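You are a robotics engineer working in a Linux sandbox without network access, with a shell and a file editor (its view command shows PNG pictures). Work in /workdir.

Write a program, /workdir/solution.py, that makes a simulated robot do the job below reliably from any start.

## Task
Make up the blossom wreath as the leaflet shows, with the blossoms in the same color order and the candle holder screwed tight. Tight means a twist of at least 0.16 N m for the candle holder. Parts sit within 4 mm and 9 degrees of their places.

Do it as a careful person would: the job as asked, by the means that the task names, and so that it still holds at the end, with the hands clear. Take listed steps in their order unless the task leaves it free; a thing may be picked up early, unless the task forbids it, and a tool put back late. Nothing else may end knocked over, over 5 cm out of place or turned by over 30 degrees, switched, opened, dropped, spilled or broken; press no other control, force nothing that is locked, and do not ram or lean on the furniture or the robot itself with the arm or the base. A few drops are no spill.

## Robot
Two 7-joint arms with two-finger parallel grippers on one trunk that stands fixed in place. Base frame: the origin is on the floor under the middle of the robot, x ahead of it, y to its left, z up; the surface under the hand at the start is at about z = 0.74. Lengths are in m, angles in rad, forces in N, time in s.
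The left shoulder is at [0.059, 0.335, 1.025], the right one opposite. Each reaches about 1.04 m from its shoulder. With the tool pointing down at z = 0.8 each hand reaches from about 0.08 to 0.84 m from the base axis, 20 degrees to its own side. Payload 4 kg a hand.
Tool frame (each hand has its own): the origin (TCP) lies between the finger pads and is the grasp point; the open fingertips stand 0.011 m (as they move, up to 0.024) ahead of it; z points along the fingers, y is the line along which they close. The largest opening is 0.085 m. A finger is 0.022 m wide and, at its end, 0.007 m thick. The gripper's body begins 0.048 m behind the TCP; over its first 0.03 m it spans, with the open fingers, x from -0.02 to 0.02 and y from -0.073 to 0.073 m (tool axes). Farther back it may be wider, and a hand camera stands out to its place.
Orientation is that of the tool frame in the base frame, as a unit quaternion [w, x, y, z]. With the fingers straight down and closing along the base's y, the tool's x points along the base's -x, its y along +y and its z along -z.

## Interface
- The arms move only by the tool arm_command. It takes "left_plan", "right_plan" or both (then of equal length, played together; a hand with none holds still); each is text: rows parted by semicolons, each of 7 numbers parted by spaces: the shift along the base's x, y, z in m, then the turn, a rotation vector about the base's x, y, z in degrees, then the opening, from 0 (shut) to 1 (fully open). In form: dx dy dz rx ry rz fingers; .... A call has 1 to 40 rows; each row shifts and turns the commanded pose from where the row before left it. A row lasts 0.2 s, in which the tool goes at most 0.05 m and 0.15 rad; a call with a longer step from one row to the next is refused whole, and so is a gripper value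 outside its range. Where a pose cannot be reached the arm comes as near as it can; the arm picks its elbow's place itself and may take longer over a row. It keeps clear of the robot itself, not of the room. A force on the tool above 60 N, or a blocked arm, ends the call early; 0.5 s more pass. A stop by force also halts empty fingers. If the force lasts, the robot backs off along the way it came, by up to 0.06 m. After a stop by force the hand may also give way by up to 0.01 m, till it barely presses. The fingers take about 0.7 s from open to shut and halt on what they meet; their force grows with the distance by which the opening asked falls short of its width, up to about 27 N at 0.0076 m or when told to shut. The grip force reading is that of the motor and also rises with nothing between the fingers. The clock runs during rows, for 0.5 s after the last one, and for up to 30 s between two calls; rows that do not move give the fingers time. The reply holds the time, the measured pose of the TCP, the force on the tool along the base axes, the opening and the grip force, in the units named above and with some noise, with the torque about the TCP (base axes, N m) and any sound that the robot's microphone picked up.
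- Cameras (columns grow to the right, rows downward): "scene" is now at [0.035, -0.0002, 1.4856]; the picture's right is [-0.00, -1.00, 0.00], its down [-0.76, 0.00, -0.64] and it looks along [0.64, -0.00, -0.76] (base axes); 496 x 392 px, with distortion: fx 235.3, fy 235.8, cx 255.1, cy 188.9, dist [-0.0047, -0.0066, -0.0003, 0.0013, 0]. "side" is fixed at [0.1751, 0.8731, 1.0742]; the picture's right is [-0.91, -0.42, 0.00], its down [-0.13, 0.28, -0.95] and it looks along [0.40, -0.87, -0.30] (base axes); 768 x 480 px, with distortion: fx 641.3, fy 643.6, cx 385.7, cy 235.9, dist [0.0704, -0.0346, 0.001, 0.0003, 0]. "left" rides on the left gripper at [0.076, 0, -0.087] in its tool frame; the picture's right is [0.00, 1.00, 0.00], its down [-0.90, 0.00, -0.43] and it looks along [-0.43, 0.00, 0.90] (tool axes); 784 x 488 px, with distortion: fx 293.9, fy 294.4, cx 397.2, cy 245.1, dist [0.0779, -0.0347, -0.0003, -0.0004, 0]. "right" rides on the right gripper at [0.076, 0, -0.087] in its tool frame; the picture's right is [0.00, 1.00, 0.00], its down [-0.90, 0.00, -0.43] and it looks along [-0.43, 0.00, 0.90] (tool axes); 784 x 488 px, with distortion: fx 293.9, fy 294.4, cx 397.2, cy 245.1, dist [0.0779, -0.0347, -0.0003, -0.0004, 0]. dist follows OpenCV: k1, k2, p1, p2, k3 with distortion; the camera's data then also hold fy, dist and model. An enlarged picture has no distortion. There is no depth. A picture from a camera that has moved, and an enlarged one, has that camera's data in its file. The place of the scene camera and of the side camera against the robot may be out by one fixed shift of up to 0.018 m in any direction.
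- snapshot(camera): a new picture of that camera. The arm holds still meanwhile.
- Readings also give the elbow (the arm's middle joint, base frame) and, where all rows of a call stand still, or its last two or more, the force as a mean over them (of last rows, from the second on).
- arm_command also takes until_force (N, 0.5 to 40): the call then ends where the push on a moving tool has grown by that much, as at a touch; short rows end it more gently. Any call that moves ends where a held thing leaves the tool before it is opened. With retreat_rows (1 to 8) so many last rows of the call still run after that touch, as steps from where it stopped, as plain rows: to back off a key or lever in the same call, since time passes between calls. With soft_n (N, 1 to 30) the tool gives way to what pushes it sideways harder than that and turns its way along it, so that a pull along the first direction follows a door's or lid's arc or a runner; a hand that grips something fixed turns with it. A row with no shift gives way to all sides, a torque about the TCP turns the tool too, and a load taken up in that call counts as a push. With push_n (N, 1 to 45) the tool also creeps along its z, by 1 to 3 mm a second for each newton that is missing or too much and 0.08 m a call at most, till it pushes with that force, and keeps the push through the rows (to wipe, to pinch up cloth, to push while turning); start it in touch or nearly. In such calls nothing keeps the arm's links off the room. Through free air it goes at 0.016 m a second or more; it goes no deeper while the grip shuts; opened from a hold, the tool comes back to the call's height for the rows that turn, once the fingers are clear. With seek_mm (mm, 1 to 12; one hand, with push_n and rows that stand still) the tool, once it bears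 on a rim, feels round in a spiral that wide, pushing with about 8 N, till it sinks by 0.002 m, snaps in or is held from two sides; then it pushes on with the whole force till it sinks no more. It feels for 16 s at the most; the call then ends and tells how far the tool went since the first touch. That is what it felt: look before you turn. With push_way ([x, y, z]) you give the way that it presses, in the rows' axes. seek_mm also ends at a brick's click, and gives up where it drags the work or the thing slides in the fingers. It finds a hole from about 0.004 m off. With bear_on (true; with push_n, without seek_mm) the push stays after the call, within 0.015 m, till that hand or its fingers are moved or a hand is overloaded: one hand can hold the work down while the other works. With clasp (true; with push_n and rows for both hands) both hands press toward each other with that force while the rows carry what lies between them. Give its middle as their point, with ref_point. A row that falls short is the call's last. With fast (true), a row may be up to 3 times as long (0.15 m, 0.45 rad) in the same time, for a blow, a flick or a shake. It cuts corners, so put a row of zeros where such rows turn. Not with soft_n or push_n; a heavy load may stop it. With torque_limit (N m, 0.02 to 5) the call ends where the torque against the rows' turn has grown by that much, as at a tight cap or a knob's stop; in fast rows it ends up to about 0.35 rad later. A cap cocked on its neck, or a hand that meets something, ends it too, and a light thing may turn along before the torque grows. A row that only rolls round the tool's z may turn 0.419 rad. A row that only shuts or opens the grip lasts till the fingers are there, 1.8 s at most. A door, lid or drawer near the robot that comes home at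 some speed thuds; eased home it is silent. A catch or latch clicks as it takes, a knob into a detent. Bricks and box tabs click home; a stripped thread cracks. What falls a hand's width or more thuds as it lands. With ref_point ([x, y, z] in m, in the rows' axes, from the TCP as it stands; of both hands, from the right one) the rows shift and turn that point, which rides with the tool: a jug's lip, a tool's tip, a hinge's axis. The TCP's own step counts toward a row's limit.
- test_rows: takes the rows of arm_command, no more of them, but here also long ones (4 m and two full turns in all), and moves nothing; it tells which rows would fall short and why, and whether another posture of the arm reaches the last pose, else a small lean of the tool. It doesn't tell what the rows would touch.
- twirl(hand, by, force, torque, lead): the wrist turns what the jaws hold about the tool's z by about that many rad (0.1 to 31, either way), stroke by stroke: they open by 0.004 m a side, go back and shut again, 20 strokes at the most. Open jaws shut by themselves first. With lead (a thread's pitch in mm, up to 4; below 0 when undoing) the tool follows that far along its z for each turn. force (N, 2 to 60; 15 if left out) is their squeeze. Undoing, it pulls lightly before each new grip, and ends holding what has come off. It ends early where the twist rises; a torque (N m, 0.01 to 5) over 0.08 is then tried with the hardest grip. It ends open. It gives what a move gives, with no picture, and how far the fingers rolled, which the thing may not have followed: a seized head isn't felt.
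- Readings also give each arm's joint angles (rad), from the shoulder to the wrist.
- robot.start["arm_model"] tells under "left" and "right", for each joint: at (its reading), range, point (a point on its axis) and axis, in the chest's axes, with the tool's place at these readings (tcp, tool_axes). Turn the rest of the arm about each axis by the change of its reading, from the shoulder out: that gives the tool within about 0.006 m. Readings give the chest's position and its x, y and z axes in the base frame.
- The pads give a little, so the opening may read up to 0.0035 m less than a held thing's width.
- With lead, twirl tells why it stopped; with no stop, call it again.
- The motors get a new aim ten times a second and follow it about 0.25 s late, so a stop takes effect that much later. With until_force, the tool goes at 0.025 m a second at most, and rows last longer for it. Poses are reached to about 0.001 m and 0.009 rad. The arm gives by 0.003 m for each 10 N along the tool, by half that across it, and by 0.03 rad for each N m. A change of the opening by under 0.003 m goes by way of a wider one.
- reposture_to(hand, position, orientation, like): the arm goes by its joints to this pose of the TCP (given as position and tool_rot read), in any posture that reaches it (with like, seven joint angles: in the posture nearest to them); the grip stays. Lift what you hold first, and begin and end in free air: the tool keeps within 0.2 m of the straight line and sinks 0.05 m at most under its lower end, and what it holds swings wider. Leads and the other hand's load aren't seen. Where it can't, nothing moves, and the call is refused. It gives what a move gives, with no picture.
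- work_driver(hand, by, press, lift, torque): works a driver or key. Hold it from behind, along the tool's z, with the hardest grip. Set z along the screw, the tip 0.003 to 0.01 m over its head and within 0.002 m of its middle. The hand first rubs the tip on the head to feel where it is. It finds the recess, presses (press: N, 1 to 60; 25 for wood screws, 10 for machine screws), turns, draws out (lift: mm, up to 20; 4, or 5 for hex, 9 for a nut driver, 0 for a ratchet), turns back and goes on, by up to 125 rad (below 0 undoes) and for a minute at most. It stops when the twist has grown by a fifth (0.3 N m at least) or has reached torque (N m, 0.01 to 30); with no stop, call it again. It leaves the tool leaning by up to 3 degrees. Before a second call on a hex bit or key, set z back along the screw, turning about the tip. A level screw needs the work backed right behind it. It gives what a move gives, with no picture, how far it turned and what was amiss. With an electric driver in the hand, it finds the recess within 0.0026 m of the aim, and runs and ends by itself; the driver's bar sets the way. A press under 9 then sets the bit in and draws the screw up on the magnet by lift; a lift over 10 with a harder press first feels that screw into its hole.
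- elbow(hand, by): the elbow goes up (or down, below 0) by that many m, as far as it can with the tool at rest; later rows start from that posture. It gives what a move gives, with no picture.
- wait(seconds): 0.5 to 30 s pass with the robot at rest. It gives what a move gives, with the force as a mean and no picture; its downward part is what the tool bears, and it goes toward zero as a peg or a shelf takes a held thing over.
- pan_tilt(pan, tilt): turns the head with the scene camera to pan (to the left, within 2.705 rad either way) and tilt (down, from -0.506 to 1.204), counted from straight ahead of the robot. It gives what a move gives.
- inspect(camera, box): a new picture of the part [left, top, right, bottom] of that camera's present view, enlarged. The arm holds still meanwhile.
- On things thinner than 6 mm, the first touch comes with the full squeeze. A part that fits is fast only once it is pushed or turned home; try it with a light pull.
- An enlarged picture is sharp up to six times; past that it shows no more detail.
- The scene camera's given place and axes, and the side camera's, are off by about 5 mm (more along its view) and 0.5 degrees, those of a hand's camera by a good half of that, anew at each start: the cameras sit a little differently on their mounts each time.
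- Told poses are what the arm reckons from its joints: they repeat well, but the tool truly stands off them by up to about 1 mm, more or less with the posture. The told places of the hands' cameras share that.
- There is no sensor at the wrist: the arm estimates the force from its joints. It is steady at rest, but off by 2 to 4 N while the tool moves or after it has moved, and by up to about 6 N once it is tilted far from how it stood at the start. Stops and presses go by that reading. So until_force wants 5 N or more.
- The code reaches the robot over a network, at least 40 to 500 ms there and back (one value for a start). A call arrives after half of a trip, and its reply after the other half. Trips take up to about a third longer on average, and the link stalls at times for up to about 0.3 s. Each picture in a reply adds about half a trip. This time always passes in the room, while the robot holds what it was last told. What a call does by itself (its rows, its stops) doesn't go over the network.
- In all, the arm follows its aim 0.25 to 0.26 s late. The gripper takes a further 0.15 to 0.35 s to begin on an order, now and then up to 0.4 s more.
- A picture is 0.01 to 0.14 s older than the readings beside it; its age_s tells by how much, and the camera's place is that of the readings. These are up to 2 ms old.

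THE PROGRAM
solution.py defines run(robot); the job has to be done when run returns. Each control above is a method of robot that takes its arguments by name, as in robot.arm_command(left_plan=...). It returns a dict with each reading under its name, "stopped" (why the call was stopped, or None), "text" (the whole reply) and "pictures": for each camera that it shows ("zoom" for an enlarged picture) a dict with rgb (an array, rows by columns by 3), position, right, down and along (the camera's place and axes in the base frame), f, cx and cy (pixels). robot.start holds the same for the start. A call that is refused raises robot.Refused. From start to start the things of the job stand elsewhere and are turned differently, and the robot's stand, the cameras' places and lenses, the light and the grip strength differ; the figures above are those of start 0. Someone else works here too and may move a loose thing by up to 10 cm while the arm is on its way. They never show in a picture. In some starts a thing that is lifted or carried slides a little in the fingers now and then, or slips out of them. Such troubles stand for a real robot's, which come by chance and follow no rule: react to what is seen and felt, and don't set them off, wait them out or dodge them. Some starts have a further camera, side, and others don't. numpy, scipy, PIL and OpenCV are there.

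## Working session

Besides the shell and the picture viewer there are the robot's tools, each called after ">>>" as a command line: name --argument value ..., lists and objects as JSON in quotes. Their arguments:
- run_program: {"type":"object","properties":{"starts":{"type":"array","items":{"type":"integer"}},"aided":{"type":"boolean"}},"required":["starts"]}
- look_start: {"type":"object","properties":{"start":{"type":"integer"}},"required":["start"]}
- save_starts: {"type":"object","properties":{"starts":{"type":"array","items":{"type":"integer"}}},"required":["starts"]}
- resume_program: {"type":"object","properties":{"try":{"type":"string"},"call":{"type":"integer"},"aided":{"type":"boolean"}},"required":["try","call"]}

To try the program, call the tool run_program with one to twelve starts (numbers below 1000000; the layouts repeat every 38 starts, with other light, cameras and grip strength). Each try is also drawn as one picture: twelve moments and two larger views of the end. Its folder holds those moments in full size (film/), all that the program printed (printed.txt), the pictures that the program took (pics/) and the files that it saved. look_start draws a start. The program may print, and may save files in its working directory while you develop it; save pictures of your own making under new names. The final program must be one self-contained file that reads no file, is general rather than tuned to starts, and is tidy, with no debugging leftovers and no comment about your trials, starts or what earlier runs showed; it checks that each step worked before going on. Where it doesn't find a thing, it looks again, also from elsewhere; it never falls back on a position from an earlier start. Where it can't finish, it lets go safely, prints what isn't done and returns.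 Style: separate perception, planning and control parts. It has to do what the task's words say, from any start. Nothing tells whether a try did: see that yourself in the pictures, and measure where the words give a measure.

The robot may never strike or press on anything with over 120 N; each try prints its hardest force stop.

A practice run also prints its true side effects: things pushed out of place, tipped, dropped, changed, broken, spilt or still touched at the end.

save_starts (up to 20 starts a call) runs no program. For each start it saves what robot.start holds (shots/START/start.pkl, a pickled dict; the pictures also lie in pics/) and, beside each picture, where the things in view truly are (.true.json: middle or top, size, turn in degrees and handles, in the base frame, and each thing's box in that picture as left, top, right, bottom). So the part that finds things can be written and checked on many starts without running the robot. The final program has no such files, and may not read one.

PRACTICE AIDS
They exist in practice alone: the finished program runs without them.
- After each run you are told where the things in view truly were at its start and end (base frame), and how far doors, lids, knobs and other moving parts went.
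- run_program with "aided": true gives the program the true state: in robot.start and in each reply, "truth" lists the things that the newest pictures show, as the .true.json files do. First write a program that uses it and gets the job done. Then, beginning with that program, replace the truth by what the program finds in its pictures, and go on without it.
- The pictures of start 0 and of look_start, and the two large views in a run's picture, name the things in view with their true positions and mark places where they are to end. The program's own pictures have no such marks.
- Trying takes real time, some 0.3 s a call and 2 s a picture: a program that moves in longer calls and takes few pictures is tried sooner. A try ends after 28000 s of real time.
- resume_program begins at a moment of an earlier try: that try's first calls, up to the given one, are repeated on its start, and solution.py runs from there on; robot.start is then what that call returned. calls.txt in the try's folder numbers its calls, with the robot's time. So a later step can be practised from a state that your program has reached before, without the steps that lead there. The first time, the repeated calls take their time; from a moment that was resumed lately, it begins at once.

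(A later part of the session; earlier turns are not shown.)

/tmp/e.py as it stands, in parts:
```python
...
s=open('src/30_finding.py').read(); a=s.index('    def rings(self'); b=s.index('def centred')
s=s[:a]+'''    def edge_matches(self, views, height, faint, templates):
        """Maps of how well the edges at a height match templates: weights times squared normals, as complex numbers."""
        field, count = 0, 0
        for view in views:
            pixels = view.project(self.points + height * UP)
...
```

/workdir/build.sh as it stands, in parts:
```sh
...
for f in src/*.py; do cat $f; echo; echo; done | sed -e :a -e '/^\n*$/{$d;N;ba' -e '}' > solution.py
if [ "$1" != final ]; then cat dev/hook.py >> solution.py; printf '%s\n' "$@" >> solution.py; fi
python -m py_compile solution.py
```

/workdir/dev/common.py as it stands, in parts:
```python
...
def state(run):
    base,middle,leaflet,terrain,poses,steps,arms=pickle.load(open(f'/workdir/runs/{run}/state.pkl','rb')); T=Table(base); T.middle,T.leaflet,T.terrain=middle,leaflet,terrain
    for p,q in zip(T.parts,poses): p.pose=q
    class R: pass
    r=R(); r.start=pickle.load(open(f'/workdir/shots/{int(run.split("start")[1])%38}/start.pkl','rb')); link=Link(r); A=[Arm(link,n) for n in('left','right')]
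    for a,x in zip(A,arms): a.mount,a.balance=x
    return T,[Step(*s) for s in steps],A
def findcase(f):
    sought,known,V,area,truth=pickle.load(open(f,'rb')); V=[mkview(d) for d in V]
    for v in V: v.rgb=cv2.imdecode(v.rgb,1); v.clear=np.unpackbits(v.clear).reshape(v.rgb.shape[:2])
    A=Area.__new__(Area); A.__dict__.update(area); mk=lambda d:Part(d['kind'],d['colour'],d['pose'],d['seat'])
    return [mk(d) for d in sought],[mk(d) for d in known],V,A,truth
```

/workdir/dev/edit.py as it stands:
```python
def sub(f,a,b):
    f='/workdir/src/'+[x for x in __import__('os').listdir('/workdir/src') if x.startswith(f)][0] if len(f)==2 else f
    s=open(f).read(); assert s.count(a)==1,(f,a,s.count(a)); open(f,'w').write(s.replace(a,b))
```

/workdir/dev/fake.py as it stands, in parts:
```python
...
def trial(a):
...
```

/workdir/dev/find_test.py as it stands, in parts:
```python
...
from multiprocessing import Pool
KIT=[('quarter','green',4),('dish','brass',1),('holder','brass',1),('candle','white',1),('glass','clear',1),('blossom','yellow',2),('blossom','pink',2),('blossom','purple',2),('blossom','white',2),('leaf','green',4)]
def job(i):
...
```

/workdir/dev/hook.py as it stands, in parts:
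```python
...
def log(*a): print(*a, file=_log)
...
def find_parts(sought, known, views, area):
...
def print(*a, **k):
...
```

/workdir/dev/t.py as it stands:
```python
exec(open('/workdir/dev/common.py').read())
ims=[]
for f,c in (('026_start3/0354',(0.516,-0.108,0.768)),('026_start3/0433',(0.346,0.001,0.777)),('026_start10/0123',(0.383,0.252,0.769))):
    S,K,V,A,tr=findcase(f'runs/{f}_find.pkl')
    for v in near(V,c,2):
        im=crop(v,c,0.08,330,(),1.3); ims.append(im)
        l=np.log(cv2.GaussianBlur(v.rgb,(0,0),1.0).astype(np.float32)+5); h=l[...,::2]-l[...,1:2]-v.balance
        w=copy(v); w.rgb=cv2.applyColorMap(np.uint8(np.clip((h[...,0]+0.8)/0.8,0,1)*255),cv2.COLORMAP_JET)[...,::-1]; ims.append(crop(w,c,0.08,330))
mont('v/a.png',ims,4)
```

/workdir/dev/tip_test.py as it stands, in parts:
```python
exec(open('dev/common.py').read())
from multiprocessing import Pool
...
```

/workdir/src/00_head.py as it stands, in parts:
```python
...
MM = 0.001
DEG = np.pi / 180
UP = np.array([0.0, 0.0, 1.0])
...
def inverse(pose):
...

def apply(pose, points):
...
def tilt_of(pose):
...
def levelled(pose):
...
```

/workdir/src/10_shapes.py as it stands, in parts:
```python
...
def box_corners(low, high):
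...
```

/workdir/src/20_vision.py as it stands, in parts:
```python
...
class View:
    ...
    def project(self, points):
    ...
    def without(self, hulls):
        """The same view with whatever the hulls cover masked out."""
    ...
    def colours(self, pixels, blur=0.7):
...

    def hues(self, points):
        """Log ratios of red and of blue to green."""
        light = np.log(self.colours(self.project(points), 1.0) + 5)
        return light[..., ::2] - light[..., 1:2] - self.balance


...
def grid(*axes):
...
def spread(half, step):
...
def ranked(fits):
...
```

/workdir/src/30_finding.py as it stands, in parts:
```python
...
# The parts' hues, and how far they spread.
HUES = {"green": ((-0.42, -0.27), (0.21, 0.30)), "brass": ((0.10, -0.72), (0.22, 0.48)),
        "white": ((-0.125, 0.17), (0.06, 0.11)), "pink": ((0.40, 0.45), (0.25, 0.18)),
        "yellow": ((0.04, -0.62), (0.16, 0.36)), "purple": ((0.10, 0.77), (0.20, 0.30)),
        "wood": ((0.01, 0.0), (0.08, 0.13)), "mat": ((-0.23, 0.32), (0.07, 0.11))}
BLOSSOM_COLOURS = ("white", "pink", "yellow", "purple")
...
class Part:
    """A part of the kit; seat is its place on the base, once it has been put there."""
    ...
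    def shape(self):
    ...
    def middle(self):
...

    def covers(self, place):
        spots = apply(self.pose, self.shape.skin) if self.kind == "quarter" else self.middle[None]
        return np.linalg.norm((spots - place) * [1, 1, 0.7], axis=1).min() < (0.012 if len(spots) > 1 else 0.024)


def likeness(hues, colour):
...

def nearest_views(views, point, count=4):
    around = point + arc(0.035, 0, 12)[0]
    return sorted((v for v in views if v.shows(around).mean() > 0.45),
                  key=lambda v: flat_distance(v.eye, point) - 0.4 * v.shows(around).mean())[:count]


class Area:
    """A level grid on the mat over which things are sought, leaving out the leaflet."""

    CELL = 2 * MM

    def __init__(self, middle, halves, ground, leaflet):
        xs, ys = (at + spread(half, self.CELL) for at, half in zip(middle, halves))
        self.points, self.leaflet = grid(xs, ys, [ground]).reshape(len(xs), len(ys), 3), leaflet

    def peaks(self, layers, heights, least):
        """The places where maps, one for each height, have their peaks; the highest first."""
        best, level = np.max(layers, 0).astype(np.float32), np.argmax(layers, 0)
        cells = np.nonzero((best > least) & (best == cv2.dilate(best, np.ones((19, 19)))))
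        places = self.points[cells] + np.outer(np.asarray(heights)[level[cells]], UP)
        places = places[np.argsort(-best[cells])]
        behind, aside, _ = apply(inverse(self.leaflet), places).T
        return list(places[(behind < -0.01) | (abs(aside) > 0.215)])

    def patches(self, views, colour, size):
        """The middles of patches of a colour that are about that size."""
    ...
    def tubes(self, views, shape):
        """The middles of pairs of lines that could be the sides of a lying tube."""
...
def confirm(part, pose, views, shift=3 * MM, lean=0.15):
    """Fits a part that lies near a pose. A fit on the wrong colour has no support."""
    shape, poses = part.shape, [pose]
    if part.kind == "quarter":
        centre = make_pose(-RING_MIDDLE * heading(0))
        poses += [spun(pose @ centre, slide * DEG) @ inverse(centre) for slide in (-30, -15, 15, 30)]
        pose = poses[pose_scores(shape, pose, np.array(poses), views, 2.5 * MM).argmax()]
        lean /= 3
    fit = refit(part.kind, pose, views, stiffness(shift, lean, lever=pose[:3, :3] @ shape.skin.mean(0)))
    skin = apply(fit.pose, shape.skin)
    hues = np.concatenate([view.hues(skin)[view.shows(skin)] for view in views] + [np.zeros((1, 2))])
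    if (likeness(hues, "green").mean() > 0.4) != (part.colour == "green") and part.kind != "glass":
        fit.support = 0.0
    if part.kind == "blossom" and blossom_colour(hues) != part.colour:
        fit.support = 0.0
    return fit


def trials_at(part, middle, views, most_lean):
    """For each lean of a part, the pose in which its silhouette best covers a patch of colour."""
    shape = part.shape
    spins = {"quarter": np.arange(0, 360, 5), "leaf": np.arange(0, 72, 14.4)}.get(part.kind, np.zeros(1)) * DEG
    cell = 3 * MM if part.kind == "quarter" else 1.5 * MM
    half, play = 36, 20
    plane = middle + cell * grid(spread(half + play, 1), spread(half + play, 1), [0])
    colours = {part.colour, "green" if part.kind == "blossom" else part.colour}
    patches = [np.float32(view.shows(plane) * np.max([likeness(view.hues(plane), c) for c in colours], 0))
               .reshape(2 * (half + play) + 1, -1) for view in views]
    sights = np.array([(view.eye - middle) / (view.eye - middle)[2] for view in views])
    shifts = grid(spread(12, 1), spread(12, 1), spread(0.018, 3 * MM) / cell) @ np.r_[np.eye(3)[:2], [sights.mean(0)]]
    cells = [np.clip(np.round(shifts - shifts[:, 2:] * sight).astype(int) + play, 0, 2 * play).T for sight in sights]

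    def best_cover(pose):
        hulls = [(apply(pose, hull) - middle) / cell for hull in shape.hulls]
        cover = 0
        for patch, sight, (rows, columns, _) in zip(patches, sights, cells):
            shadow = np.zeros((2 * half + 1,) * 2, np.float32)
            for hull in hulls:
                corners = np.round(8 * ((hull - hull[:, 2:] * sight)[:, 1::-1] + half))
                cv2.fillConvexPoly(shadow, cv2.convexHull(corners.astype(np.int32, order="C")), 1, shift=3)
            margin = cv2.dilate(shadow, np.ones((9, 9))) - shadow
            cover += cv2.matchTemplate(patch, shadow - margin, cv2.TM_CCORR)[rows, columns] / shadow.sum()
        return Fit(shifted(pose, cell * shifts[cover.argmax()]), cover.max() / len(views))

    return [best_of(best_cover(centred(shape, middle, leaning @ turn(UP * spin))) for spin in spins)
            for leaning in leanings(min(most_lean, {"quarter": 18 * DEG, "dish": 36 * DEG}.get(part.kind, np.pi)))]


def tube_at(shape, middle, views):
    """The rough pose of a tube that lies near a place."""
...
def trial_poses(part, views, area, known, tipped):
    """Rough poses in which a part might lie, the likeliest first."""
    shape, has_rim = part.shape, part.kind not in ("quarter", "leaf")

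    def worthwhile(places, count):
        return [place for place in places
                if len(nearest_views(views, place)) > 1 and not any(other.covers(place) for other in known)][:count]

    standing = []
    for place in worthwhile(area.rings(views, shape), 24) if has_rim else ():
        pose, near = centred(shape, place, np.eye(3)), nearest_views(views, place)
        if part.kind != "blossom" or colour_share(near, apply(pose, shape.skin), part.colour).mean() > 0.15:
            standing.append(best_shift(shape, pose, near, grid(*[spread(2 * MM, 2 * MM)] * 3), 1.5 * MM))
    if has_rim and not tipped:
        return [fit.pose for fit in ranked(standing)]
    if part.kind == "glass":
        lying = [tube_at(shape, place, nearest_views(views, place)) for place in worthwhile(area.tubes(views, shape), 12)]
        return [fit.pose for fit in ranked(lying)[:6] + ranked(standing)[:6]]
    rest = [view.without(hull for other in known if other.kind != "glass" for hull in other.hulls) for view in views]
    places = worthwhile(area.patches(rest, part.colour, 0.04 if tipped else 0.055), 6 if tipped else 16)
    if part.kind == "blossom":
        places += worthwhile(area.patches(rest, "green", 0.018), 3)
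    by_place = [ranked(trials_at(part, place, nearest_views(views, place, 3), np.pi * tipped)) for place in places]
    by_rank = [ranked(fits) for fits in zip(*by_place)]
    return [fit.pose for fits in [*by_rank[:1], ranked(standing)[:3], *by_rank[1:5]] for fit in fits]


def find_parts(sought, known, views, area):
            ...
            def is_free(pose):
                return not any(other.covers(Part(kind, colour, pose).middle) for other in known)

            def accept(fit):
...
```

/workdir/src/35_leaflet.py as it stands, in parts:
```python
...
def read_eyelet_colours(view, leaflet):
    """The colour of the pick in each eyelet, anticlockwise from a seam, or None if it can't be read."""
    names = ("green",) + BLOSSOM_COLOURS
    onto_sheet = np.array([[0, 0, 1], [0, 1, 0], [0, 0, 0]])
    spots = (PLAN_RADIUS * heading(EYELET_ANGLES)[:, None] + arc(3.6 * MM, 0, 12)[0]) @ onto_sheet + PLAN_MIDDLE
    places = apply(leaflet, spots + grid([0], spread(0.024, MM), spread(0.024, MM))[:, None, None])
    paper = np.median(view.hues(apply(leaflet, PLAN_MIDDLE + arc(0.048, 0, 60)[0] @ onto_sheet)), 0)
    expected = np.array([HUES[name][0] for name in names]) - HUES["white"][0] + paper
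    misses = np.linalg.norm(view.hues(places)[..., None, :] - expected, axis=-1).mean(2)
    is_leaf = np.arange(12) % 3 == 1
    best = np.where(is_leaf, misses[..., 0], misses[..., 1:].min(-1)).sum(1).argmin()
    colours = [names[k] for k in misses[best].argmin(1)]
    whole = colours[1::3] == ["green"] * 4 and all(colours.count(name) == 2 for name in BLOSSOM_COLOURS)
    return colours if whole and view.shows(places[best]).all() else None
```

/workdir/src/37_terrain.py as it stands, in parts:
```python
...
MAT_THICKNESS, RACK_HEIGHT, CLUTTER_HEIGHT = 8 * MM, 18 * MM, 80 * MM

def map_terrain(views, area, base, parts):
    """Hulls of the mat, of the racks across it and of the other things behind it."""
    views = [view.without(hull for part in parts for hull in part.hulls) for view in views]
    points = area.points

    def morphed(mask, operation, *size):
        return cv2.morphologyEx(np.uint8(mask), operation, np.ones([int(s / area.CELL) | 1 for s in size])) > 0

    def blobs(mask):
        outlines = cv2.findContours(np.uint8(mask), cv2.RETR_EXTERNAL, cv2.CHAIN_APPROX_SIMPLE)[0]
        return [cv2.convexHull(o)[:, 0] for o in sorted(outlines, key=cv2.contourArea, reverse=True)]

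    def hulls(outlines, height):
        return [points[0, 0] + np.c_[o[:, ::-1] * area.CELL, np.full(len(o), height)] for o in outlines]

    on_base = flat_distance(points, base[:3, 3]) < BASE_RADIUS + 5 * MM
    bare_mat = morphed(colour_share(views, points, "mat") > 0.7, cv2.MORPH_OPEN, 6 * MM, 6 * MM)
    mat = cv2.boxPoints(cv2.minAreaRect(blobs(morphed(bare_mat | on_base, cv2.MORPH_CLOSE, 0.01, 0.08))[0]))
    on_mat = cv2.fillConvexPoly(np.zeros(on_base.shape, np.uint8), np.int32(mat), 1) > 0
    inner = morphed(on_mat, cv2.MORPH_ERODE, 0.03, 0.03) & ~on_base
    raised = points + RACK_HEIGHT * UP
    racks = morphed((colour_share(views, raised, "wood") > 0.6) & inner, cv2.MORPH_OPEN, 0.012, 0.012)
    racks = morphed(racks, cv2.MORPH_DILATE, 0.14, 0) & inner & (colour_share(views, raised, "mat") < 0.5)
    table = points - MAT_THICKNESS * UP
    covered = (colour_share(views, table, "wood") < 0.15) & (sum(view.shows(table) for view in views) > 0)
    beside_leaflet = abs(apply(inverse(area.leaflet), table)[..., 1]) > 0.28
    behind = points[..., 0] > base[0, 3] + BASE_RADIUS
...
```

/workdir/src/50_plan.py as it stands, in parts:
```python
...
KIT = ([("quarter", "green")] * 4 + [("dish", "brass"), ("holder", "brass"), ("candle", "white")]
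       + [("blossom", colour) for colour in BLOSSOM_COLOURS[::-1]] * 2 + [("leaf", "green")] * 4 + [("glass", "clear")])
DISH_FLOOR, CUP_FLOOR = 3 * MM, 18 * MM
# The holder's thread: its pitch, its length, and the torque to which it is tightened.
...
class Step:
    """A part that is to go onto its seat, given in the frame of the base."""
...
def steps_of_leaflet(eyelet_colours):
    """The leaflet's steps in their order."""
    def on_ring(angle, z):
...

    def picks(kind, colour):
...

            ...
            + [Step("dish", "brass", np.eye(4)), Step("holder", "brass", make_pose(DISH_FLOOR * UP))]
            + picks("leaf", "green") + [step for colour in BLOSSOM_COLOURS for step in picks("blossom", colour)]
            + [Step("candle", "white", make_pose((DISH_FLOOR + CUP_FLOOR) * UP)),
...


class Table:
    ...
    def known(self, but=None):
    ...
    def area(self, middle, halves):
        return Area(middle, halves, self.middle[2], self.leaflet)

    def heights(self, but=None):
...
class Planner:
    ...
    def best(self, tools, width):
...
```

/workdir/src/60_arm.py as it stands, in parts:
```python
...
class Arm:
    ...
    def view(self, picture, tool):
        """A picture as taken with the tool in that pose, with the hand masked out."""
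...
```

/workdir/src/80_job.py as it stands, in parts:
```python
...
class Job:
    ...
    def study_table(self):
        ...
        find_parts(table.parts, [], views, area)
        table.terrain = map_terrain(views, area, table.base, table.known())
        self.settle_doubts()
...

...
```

View /workdir/v/a.png

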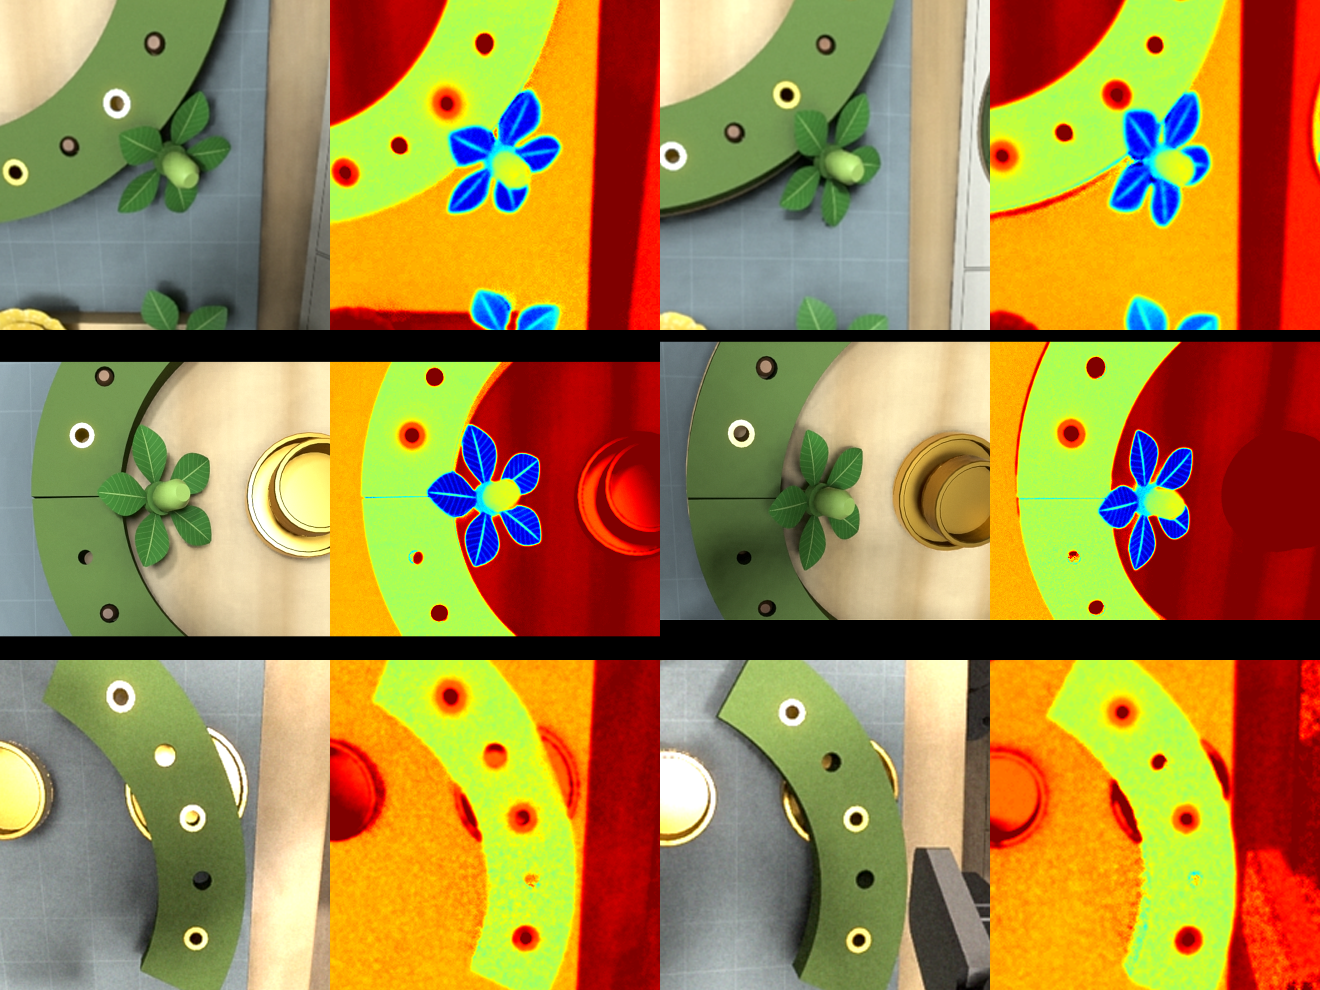

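```bash
cd /workdir && cat > dev/t2.py <<'E'
exec(open('dev/edit.py').read())
sub('20','''    def hues(self, points):
        """Log ratios of red and of blue to green."""
        light = np.log(self.colours(self.project(points), 1.0) + 5)
        return light[..., ::2] - light[..., 1:2] - self.balance
''','''    def hues(self, points=None):
        """Log ratios of red and of blue to green, at some points or at every pixel."""
        rgb = cv2.GaussianBlur(self.rgb, (0, 0), 1.0) if points is None else self.colours(self.project(points), 1.0)
        light = np.log(rgb + np.float32(5))
        return light[..., ::2] - light[..., 1:2] - np.float32(self.balance)
''')
sub('30','''HUES = {"green": ((-0.42, -0.27), (0.21, 0.30)), "brass": ((0.10, -0.72), (0.22, 0.48)),
''','''HUES = {"green": ((-0.37, -0.29), (0.14, 0.28)), "dark green": ((-0.62, -0.33), (0.19, 0.30)),
        "brass": ((0.10, -0.72), (0.22, 0.48)),
''')
sub('30','''    def covers(self, place):
        spots = apply(self.pose, self.shape.skin) if self.kind == "quarter" else self.middle[None]
''','''    def passes_for(self, other, place):
        """Whether what looks like another part at a place may be this one."""
        if self.colour != other.colour and "green" in self.colour + other.colour:
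            return False
        spots = apply(self.pose, self.shape.skin) if self.kind == "quarter" else self.middle[None]
''')
sub('30','''def nearest_views(''','''def leftover(view, known, colour):
    """The view with the known parts masked out, but for whatever on them has that colour and not theirs."""
    rest, hues = copy(view), view.hues()
    sought = likeness(hues, colour)
    for theirs in {other.colour for other in known} & set(HUES):
        beside = view.without(hull for other in known if other.colour == theirs for hull in other.hulls).clear
        rest.clear = rest.clear & (beside | (sought - likeness(hues, theirs) > 0.5))
    return rest


def nearest_views(''')
sub('30','''    """A level grid on the mat over which things are sought, leaving out the leaflet."""

    CELL = 2 * MM

    def __init__(self, middle, halves, ground, leaflet):
        xs, ys = (at + spread(half, self.CELL) for at, half in zip(middle, halves))
        self.points, self.leaflet = grid(xs, ys, [ground]).reshape(len(xs), len(ys), 3), leaflet
''','''    """A level grid on the mat over which things are sought, leaving out what some hulls cover."""

    CELL = 2 * MM

    def __init__(self, middle, halves, ground, left_out):
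        xs, ys = (at + spread(half, self.CELL) for at, half in zip(middle, halves))
        self.points = grid(xs, ys, [ground]).reshape(len(xs), len(ys), 3)
        self.open = np.ones((len(xs), len(ys)), np.uint8)
        for hull in left_out:
            corners = ((hull - self.points[0, 0])[:, 1::-1] / self.CELL).astype(np.int32, order="C")
            cv2.fillConvexPoly(self.open, cv2.convexHull(corners), 0)
''')
sub('30','''        cells = np.nonzero((best > least) & (best == cv2.dilate(best, np.ones((19, 19)))))
        places = self.points[cells] + np.outer(np.asarray(heights)[level[cells]], UP)
        places = places[np.argsort(-best[cells])]
        behind, aside, _ = apply(inverse(self.leaflet), places).T
        return list(places[(behind < -0.01) | (abs(aside) > 0.215)])
''','''        cells = np.nonzero((best > least) & (best == cv2.dilate(best, np.ones((19, 19)))) & self.open)
        places = self.points[cells] + np.outer(np.asarray(heights)[level[cells]], UP)
        return list(places[np.argsort(-best[cells])])
''')
sub('30','''    if (likeness(hues, "green").mean() > 0.4) != (part.colour == "green") and part.kind != "glass":
        fit.support = 0.0
''','''    greens = [part.colour] if "green" in part.colour else ["green", "dark green"]
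    is_green = sum(likeness(hues, green).mean() for green in greens) > 0.35
    if is_green != ("green" in part.colour) and part.kind != "glass":
        fit.support = 0.0
''')
sub('30','''    colours = {part.colour, "green" if part.kind == "blossom" else part.colour}
''','''    colours = {part.colour, "green", "dark green"} if isinstance(shape, Pick) else {part.colour}
''')
sub('30','''        return [place for place in places
                if len(nearest_views(views, place)) > 1 and not any(other.covers(place) for other in known)][:count]
''','''        return [place for place in places if len(nearest_views(views, place)) > 1
                and not any(other.passes_for(part, place) for other in known)][:count]
''')
sub('30','''        lying = [tube_at(shape, place, nearest_views(views, place)) for place in worthwhile(area.tubes(views, shape), 12)]
''','''        places = worthwhile(area.tubes(views, shape), 12)
        lying = [tube_at(shape, place, nearest_views(views, place)) for place in places]
''')
sub('30','''    rest = [view.without(hull for other in known if other.kind != "glass" for hull in other.hulls) for view in views]
    places = worthwhile(area.patches(rest, part.colour, 0.04 if tipped else 0.055), 6 if tipped else 16)
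    if part.kind == "blossom":
        places += worthwhile(area.patches(rest, "green", 0.018), 3)
    by_place = [ranked(trials_at(part, place, nearest_views(views, place, 3), np.pi * tipped)) for place in places]
''','''    rest = {view: leftover(view, known, part.colour) for view in views}
    places = worthwhile(area.patches(rest.values(), part.colour, 0.04 if tipped else 0.055), 6 if tipped else 16)
    if part.kind == "blossom":
        places += worthwhile(area.patches(rest.values(), "green", 0.018), 3)
    by_place = [ranked(trials_at(part, place, [rest[view] for view in nearest_views(views, place, 3)], np.pi * tipped))
                for place in places]
''')
sub('30','''                return not any(other.covers(Part(kind, colour, pose).middle) for other in known)
''','''                trial = Part(kind, colour, pose)
                return not any(other.passes_for(trial, trial.middle) for other in known)
''')
sub('35','''names = ("green",) + BLOSSOM_COLOURS''','''names = ("dark green",) + BLOSSOM_COLOURS''')
sub('35','''["green"] * 4''','''["dark green"] * 4''')
sub('37','''def map_terrain(views, area, base, parts):''','''def map_terrain(views, area, base, leaflet, parts):''')
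sub('37','''inverse(area.leaflet)''','''inverse(leaflet)''')
sub('50','''       + [("blossom", colour) for colour in BLOSSOM_COLOURS[::-1]] * 2 + [("leaf", "green")] * 4 + [("glass", "clear")])''',
'''       + [("blossom", colour) for colour in BLOSSOM_COLOURS[::-1]] * 2
       + [("leaf", "dark green")] * 4 + [("glass", "clear")])''')
sub('50','''picks("leaf", "green")''','''picks("leaf", "dark green")''')
sub('50','''        return Area(middle, halves, self.middle[2], self.leaflet)
''','''        """An area to search, without the leaflet and the tall things behind the mat."""
        tall = [hull for hull in self.terrain or () if hull[0, 2] > self.middle[2] + 2 * RACK_HEIGHT]
        sheet = apply(levelled(self.leaflet), box_corners((-0.005, -0.215, 0), (0.5, 0.215, 0)))
        return Area(middle, halves, self.middle[2], tall + [sheet])
''')
sub('80','''map_terrain(views, area, table.base, table.known())''','''map_terrain(views, area, table.base, table.leaflet, table.known())''')
sub('dev/common.py','''    A=Area.__new__(Area); A.__dict__.update(area); mk=lambda d:Part(d['kind'],d['colour'],d['pose'],d['seat'])
''','''    A=Area.__new__(Area); A.__dict__.update(area); mk=lambda d:Part(d['kind'],'dark green' if d['kind']=='leaf' else d['colour'],d['pose'],d['seat'])
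    if 'open' not in area: P=A.points; A=mkarea(P.mean((0,1)),(P[-1,-1]-P[0,0])[:2]/2,P[0,0,2],area['leaflet'])
''')
open('dev/common.py','a').write('''def mkarea(c,h,z,leaflet): return Area(c,h,z,[apply(levelled(leaflet), box_corners((-0.005, -0.215, 0), (0.5, 0.215, 0)))])
''')
sub('dev/common.py',"[Step(*s) for s in steps]","[Step(s[0],'dark green' if s[0]=='leaf' else s[1],s[2]) for s in steps]")
sub('dev/hook.py',"[Step(*s) for s in steps]","[Step(s[0],'dark green' if s[0]=='leaf' else s[1],s[2]) for s in steps]")
sub('dev/find_test.py',"('leaf','green',4)","('leaf','dark green',4)")
sub('dev/find_test.py',"A=Area(","A=mkarea(")
E
python dev/t2.py; grep -n "green\|covers\|Area" dev/fake.py dev/tip_test.py | head
cat > dev/cases.py <<'E'
exec(open('/workdir/dev/common.py').read())
from multiprocessing import Pool
_c=confirm; L=[]
def confirm(*a): L.append(_c(*a)); return L[-1]
def job(f):
    S,K,V,A,tr=findcase(f); old=[None if p.pose is None else (p.middle/MM).round() for p in S]; K=[k for k in K]
    for p in S: p.pose=None
    t=time.time(); find_parts(S,K,V,A)
    return f"{f[5:-9]} {len(V)}v {time.time()-t:.0f}s "+'; '.join(f"{p} was {o} now "+('None' if p.pose is None else f"{(p.middle/MM).round()} t{tilt_of(p.pose)/DEG:.0f} s{max(x.support for x in L if x.pose is p.pose):.2f} {'?'*p.doubtful}") for p,o in zip(S,old))
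F=[]
for a in sys.argv[1:]:
    run,*ns=a.split(':'); F+=[f'runs/{run}/{int(n):04d}_find.pkl' for n in ns[0].split(',')] if ns else sorted(glob.glob(f'runs/{run}/*_find.pkl'))
for r in Pool(2).imap(job,F): print(r,flush=True)
E
python dev/cases.py 026_start10:31,70,123,154,195 026_start3:31,60,67,112,153,200,221,227,252,293,354,380,427,433,463,502,543,573
```

```text
dev/fake.py:66:    J.steps=F.seats=steps_of_leaflet(['purple','green','yellow','pink','green','white']*2)
dev/tip_test.py:6:  d=loadb(i); c=d['left_base'][:3,3]; V=d['left_survey']+d['right_survey']; A=Area(c,(0.3,0.56),c[2]-BASE_THICKNESS,pickle.load(open('data/leaflet.pkl','rb'))[i]); p=Part(kind,col); t=np.array(d['start'][t]['centre'] if np.isscalar(t) else t)
dev/tip_test.py:13:C=[(0,'leaf','green',15),(0,'blossom','white',13),(1,'blossom','purple',8),(6,'holder','brass',(0.265,0.025,0.758)),(14,'holder','brass',(0.205,0.017,0.758)),(10,'leaf','green',15),(13,'blossom','purple',8),(19,'leaf','green',6),(6,'leaf','green',15),(6,'blossom','pink',5)]
026_start10/0031 9v 4s green quarter was [411. 275. 775.] now [411. 274. 775.] t9 s0.90 
026_start10/0070 6v 5s green quarter was [503. 151. 791.] now [503. 151. 791.] t10 s0.80 
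026_start10/0123 12v 6s green quarter was None now [380. 251. 778.] t0 s0.84 
026_start10/0154 14v 11s green quarter was None now [380. 251. 778.] t0 s0.88 
026_start10/0195 12v 9s green quarter was None now [380. 251. 779.] t0 s0.86 
026_start3/0031 9v 7s green quarter was None now [415. 218. 775.] t9 s0.68 
026_start3/0060 14v 60s green quarter was [415. 218. 776.] now [415. 218. 776.] t9 s0.64 ?
026_start3/0067 3v 39s green quarter was [415. 218. 774.] now [415. 218. 774.] t9 s0.60 ?
026_start3/0112 9v 8s green quarter was [410.  94. 782.] now [410.  94. 782.] t1 s0.86 
026_start3/0153 6v 7s green quarter was [339. 221. 765.] now [339. 221. 765.] t0 s0.66 
026_start3/0200 9v 4s green quarter was [303. 286. 785.] now [303. 286. 785.] t12 s0.83 
026_start3/0221 3v 13s brass dish was [229.  89. 751.] now [229.  89. 751.] t13 s0.51 ?
026_start3/0227 3v 11s brass dish was [230.  89. 753.] now [230.  89. 753.] t14 s0.60 ?
026_start3/0252 6v 3s brass dish was [223.  89. 751.] now [223.  89. 751.] t8 s0.53 
026_start3/0293 6v 1s brass holder was [297. 161. 773.] now [297. 161. 773.] t0 s0.67 
026_start3/0354 9v 5s dark green leaf was None now [ 520. -107.  768.] t44 s0.64 
026_start3/0380 12v 20s dark green leaf was None now [ 520. -107.  768.] t44 s0.60 ?
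026_start3/0427 9v 30s dark green leaf was [345.  -1. 781.] now [ 520. -107.  769.] t44 s0.65 ?
026_start3/0433 3v 3s dark green leaf was None now [344.  -0. 779.] t35 s0.56 
026_start3/0463 14v 6s dark green leaf was [344.  -1. 778.] now [344.  -1. 779.] t36 s0.71 ; dark green leaf was None now [ 520. -107.  769.] t44 s0.66 
026_start3/0502 6v 2s dark green leaf was [ 284. -248.  768.] now [ 284. -248.  768.] t21 s0.70 
026_start3/0543 12v 21s dark green leaf was None now [ 520. -106.  770.] t44 s0.58 ?
026_start3/0573 14v 7s dark green leaf was None now [ 520. -107.  769.] t44 s0.66 
```

```bash
cd /workdir && (python dev/find_test.py > v/find_test.txt 2>&1 &) ; cat dev/fake.py; uptime
```

```text
exec(open('/workdir/dev/t.py').read().split("def job")[0])
import io,contextlib
REST={'blossom':(51,152),'leaf':(37,52,145),'candle':(0,90),'glass':(0,90),'holder':(0,90,35),'dish':(0,),'quarter':(0,)}
class Fake:
    class Refused(Exception): pass
    def __init__(s,i,T,arms):
        s.start=pickle.load(open(f'shots/{i}/start.pkl','rb')); s.T=T; s.ch={a.name:a.chain for a in arms}; s.j={a.name:a.joints for a in arms}; s.p={a.name:a.pose for a in arms}; s.w={a.name:0.085 for a in arms}
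        s.held={'left':None,'right':None}; s.notes=[]; s.rows=0; s.nre=0; s.worst=0
    def reply(s,stopped=None,text=''):
        r=dict(s.start,stopped=stopped,text=text)
        for h in s.p: r.update({h+'_position':s.p[h][:3,3],h+'_tool_rot':np.roll(Rotation.from_matrix(s.p[h][:3,:3]).as_quat(),1),h+'_joint angles':s.j[h],h+'_opening':s.w[h]})
        return r
    def grasp(s,h,w):
        if s.held[h] and w>s.w[h]:
            p=s.held[h][0]; s.held[h]=None
            if flat_distance(p.pose[:3,3],s.T.base[:3,3])>0.13: s.notes.append(f'[set {p.kind} {tilt_of(p.pose)/DEG:.0f}]')
        if s.held[h]: return
        if w<s.w[h]:
            for p in s.T.known():
                q=apply(inverse(s.p[h])@p.pose,fine(p.kind)); tip=fingertip_depth(w+0.012); q=q[(abs(q[:,0])<0.0115)&(q[:,2]<tip)&(q[:,2]>tip-0.037)&(abs(q[:,1])<s.w[h]/2)]
                if len(q)>1 and np.ptp(q[:,1])>w: s.held[h]=(p,inverse(s.p[h])@p.pose); w=np.ptp(q[:,1])-0.001; break
        s.w[h]=w
    def arm_command(s,left_plan=None,right_plan=None,until_force=None,**k):
        h='left' if left_plan else 'right'; rows=np.array([r.split() for r in (left_plan or right_plan).split(';')],float); s.rows+=len(rows)
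        if np.linalg.norm(rows[:,:3],axis=1).max()>0.05 or np.linalg.norm(rows[:,3:6],axis=1).max()*DEG>0.15: raise s.Refused('long row')
        if np.any(rows[0,:6]): 
            if not s.held[h]: s.w[h]=rows[0,6]*WIDEST
        else: s.grasp(h,rows[0,6]*WIDEST)
        held=s.held[h]; slow=np.linalg.norm(rows[:,:3],axis=1).max()<0.021 and np.abs(rows[:,3:6]).max()<4
        near=min(s.T.known(),key=lambda p:np.linalg.norm(apply(p.pose,fine(p.kind))-s.p[h][:3,3]-0.02*s.p[h][:3,2],axis=1).min())
        H=s.T.heights(but=held[0] if held else near if slow else None); hand=np.concatenate(hand_cloud(round(s.w[h]/MM)))
        for r in rows:
            for _ in range(2):
                p=nudged(s.p[h],r[:6]*[1,1,1,DEG,DEG,DEG]/2); j,ok=s.ch[h].solve(p,s.j[h],rounds=5)
                if not ok[0] or s.ch[h].slack(j).min()<0: return s.reply(text='out of reach')
                if held:
                    pose=p@held[1]
                    if until_force:
                        seat=[x for x in s.seats if x.kind==held[0].kind and flat_distance((s.T.base@x.seat)[:3,3],pose[:3,3])<0.003]
                        if (pose[2,3]<(s.T.base@seat[0].seat)[2,3] if seat else H.clearance(pose,fine(held[0].kind),0)[0]<-0.001): return s.reply('force')
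                    elif not slow and H.clearance(pose,shape_cloud(held[0].kind),0)[0]<0.003: s.notes.append(f'HIT-held {held[0]} {pose[:3,3].round(2)}')
                    held[0].pose=pose
                if H.clearance(p,hand,0)[0]<-0.0015:
                    if s.w[h]==0 and until_force: return s.reply('force')
                    if s.w[h]>0: k=np.argmin([H.clearance(p,x[None],0)[0] for x in hand]); s.notes.append(f'HIT-hand {near} held={bool(held)} slow={slow} w{s.w[h]*1000:.0f} n{len(rows)} pt{(hand[k]*1000).round()} z{apply(p,hand[k])[2]:.3f} c{H.clearance(p,hand,0)[0]:.3f}')
                s.p[h],s.j[h]=p,j[0]; s.worst=max(s.worst,s.ch[h].strain(j,s.T.strip(1 if h=='left' else -1))[0])
        return s.reply()
    def reposture_to(s,hand,position,orientation,like):
        s.nre+=1; s.p[hand]=make_pose(position,Rotation.from_quat(np.roll(orientation,-1)).as_matrix()); s.j[hand]=s.ch[hand].solve(s.p[hand],like)[0][0]; return s.reply()
    def twirl(s,hand,by,**k): return dict(s.reply('torque asked for'),**{'fingers rolled':19 if by>3 else 0.1})
@lru_cache(maxsize=None)
def fine(kind): return cloud(SHAPES[kind].hulls,2*MM)
def scatter(T,rng,n,kinds):
    out=[]
    for p in rng.choice([p for p in T.parts if p.kind in kinds],n,replace=False):
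        H=T.heights(but=p)
        for _ in range(200):
            R=turn(UP*rng.uniform(0,7))@turn([rng.choice(REST[p.kind])*DEG,0,0])@turn(UP*rng.uniform(0,7)); c=p.middle+(T.base[:3,3]-p.middle)*rng.uniform(0,1)*rng.integers(2)+rng.uniform(-0.08,0.08,3); pose=centred(p.shape,c,R)
            pose[2,3]-=H.clearance(pose,fine(p.kind),0)[0]; low=apply(pose,fine(p.kind))[:,2].min(); r=flat_distance(c,T.base[:3,3])
            if low<T.middle[2]+0.001 and r>0.135 and flat_distance(apply(pose,fine(p.kind)),T.base[:3,3]).min()>0.137: p.pose=pose; out.append(p); break
    return out
def trial(a):
    global sight_lying,sight_held,sight_fixed,find_parts
    i,seed,n,kinds=a; T,arms=setup(i); moved=scatter(T,np.random.default_rng(seed*100+i),n,kinds); F=Fake(i,T,arms); t=time.time()
    J=Job.__new__(Job); J.link=Link(F); J.table=K=copy(T); K.parts=[copy(p) for p in T.parts]; K.lost={}; true=dict(zip(K.parts,T.parts)); J.hands=[Hand(Arm(J.link,n),K) for n in('left','right')]
    J.steps=F.seats=steps_of_leaflet(['purple','green','yellow','pink','green','white']*2)
    sight_lying=lambda p,v:true[p].pose; sight_held=lambda p,t,v:true[p].pose; sight_fixed=lambda s,p,v,n:T.base
    def find_parts(sought,*_):
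        for p in sought: p.pose=true[p].pose
        return []
    Arm.look=lambda s,pts:s.view(s.whole,s.pose)
    out=io.StringIO(); fail=st=''
    with contextlib.redirect_stdout(out):
        try:
            if not n:
                for h in J.hands: J.alone(h).survey(SURVEYS[0]); h.survey(SURVEYS[1])
            for st in J.steps:
                ok=[p for p in K.loose(st) if true[p] not in moved]
                if n and ok: ok[0].seat=st.seat; ok[0].pose=true[ok[0]].pose=T.base@st.seat
                else: J.do(st)
        except Trouble as e: fail=f'FAIL {e} '+' '.join(f'{tilt_of(p.pose)/DEG:.0f}/{azimuth(p.pose[:3,2])/DEG:.0f}@{(p.middle-T.base[:3,3])[:2].round(3)}' for p in T.parts if str(p)==str(st) and not any(T.sits(p,x.seat) for x in J.steps))
        J.clear_hands()
    return f'{i},{seed}: rows {F.rows} repost {F.nre} strain {F.worst:.1f} {time.time()-t:.0f}s {fail} '+' | '.join(list(dict.fromkeys(l.split(': ')[-1] for l in out.getvalue().splitlines()))+list(dict.fromkeys(F.notes))[:5])
if __name__=='__main__':
    for r in Pool(2).imap(trial,eval(sys.argv[1])): print(r,flush=True)
 19:41:38 up  8:34,  0 users,  load average: 0.72, 0.70, 0.44
```

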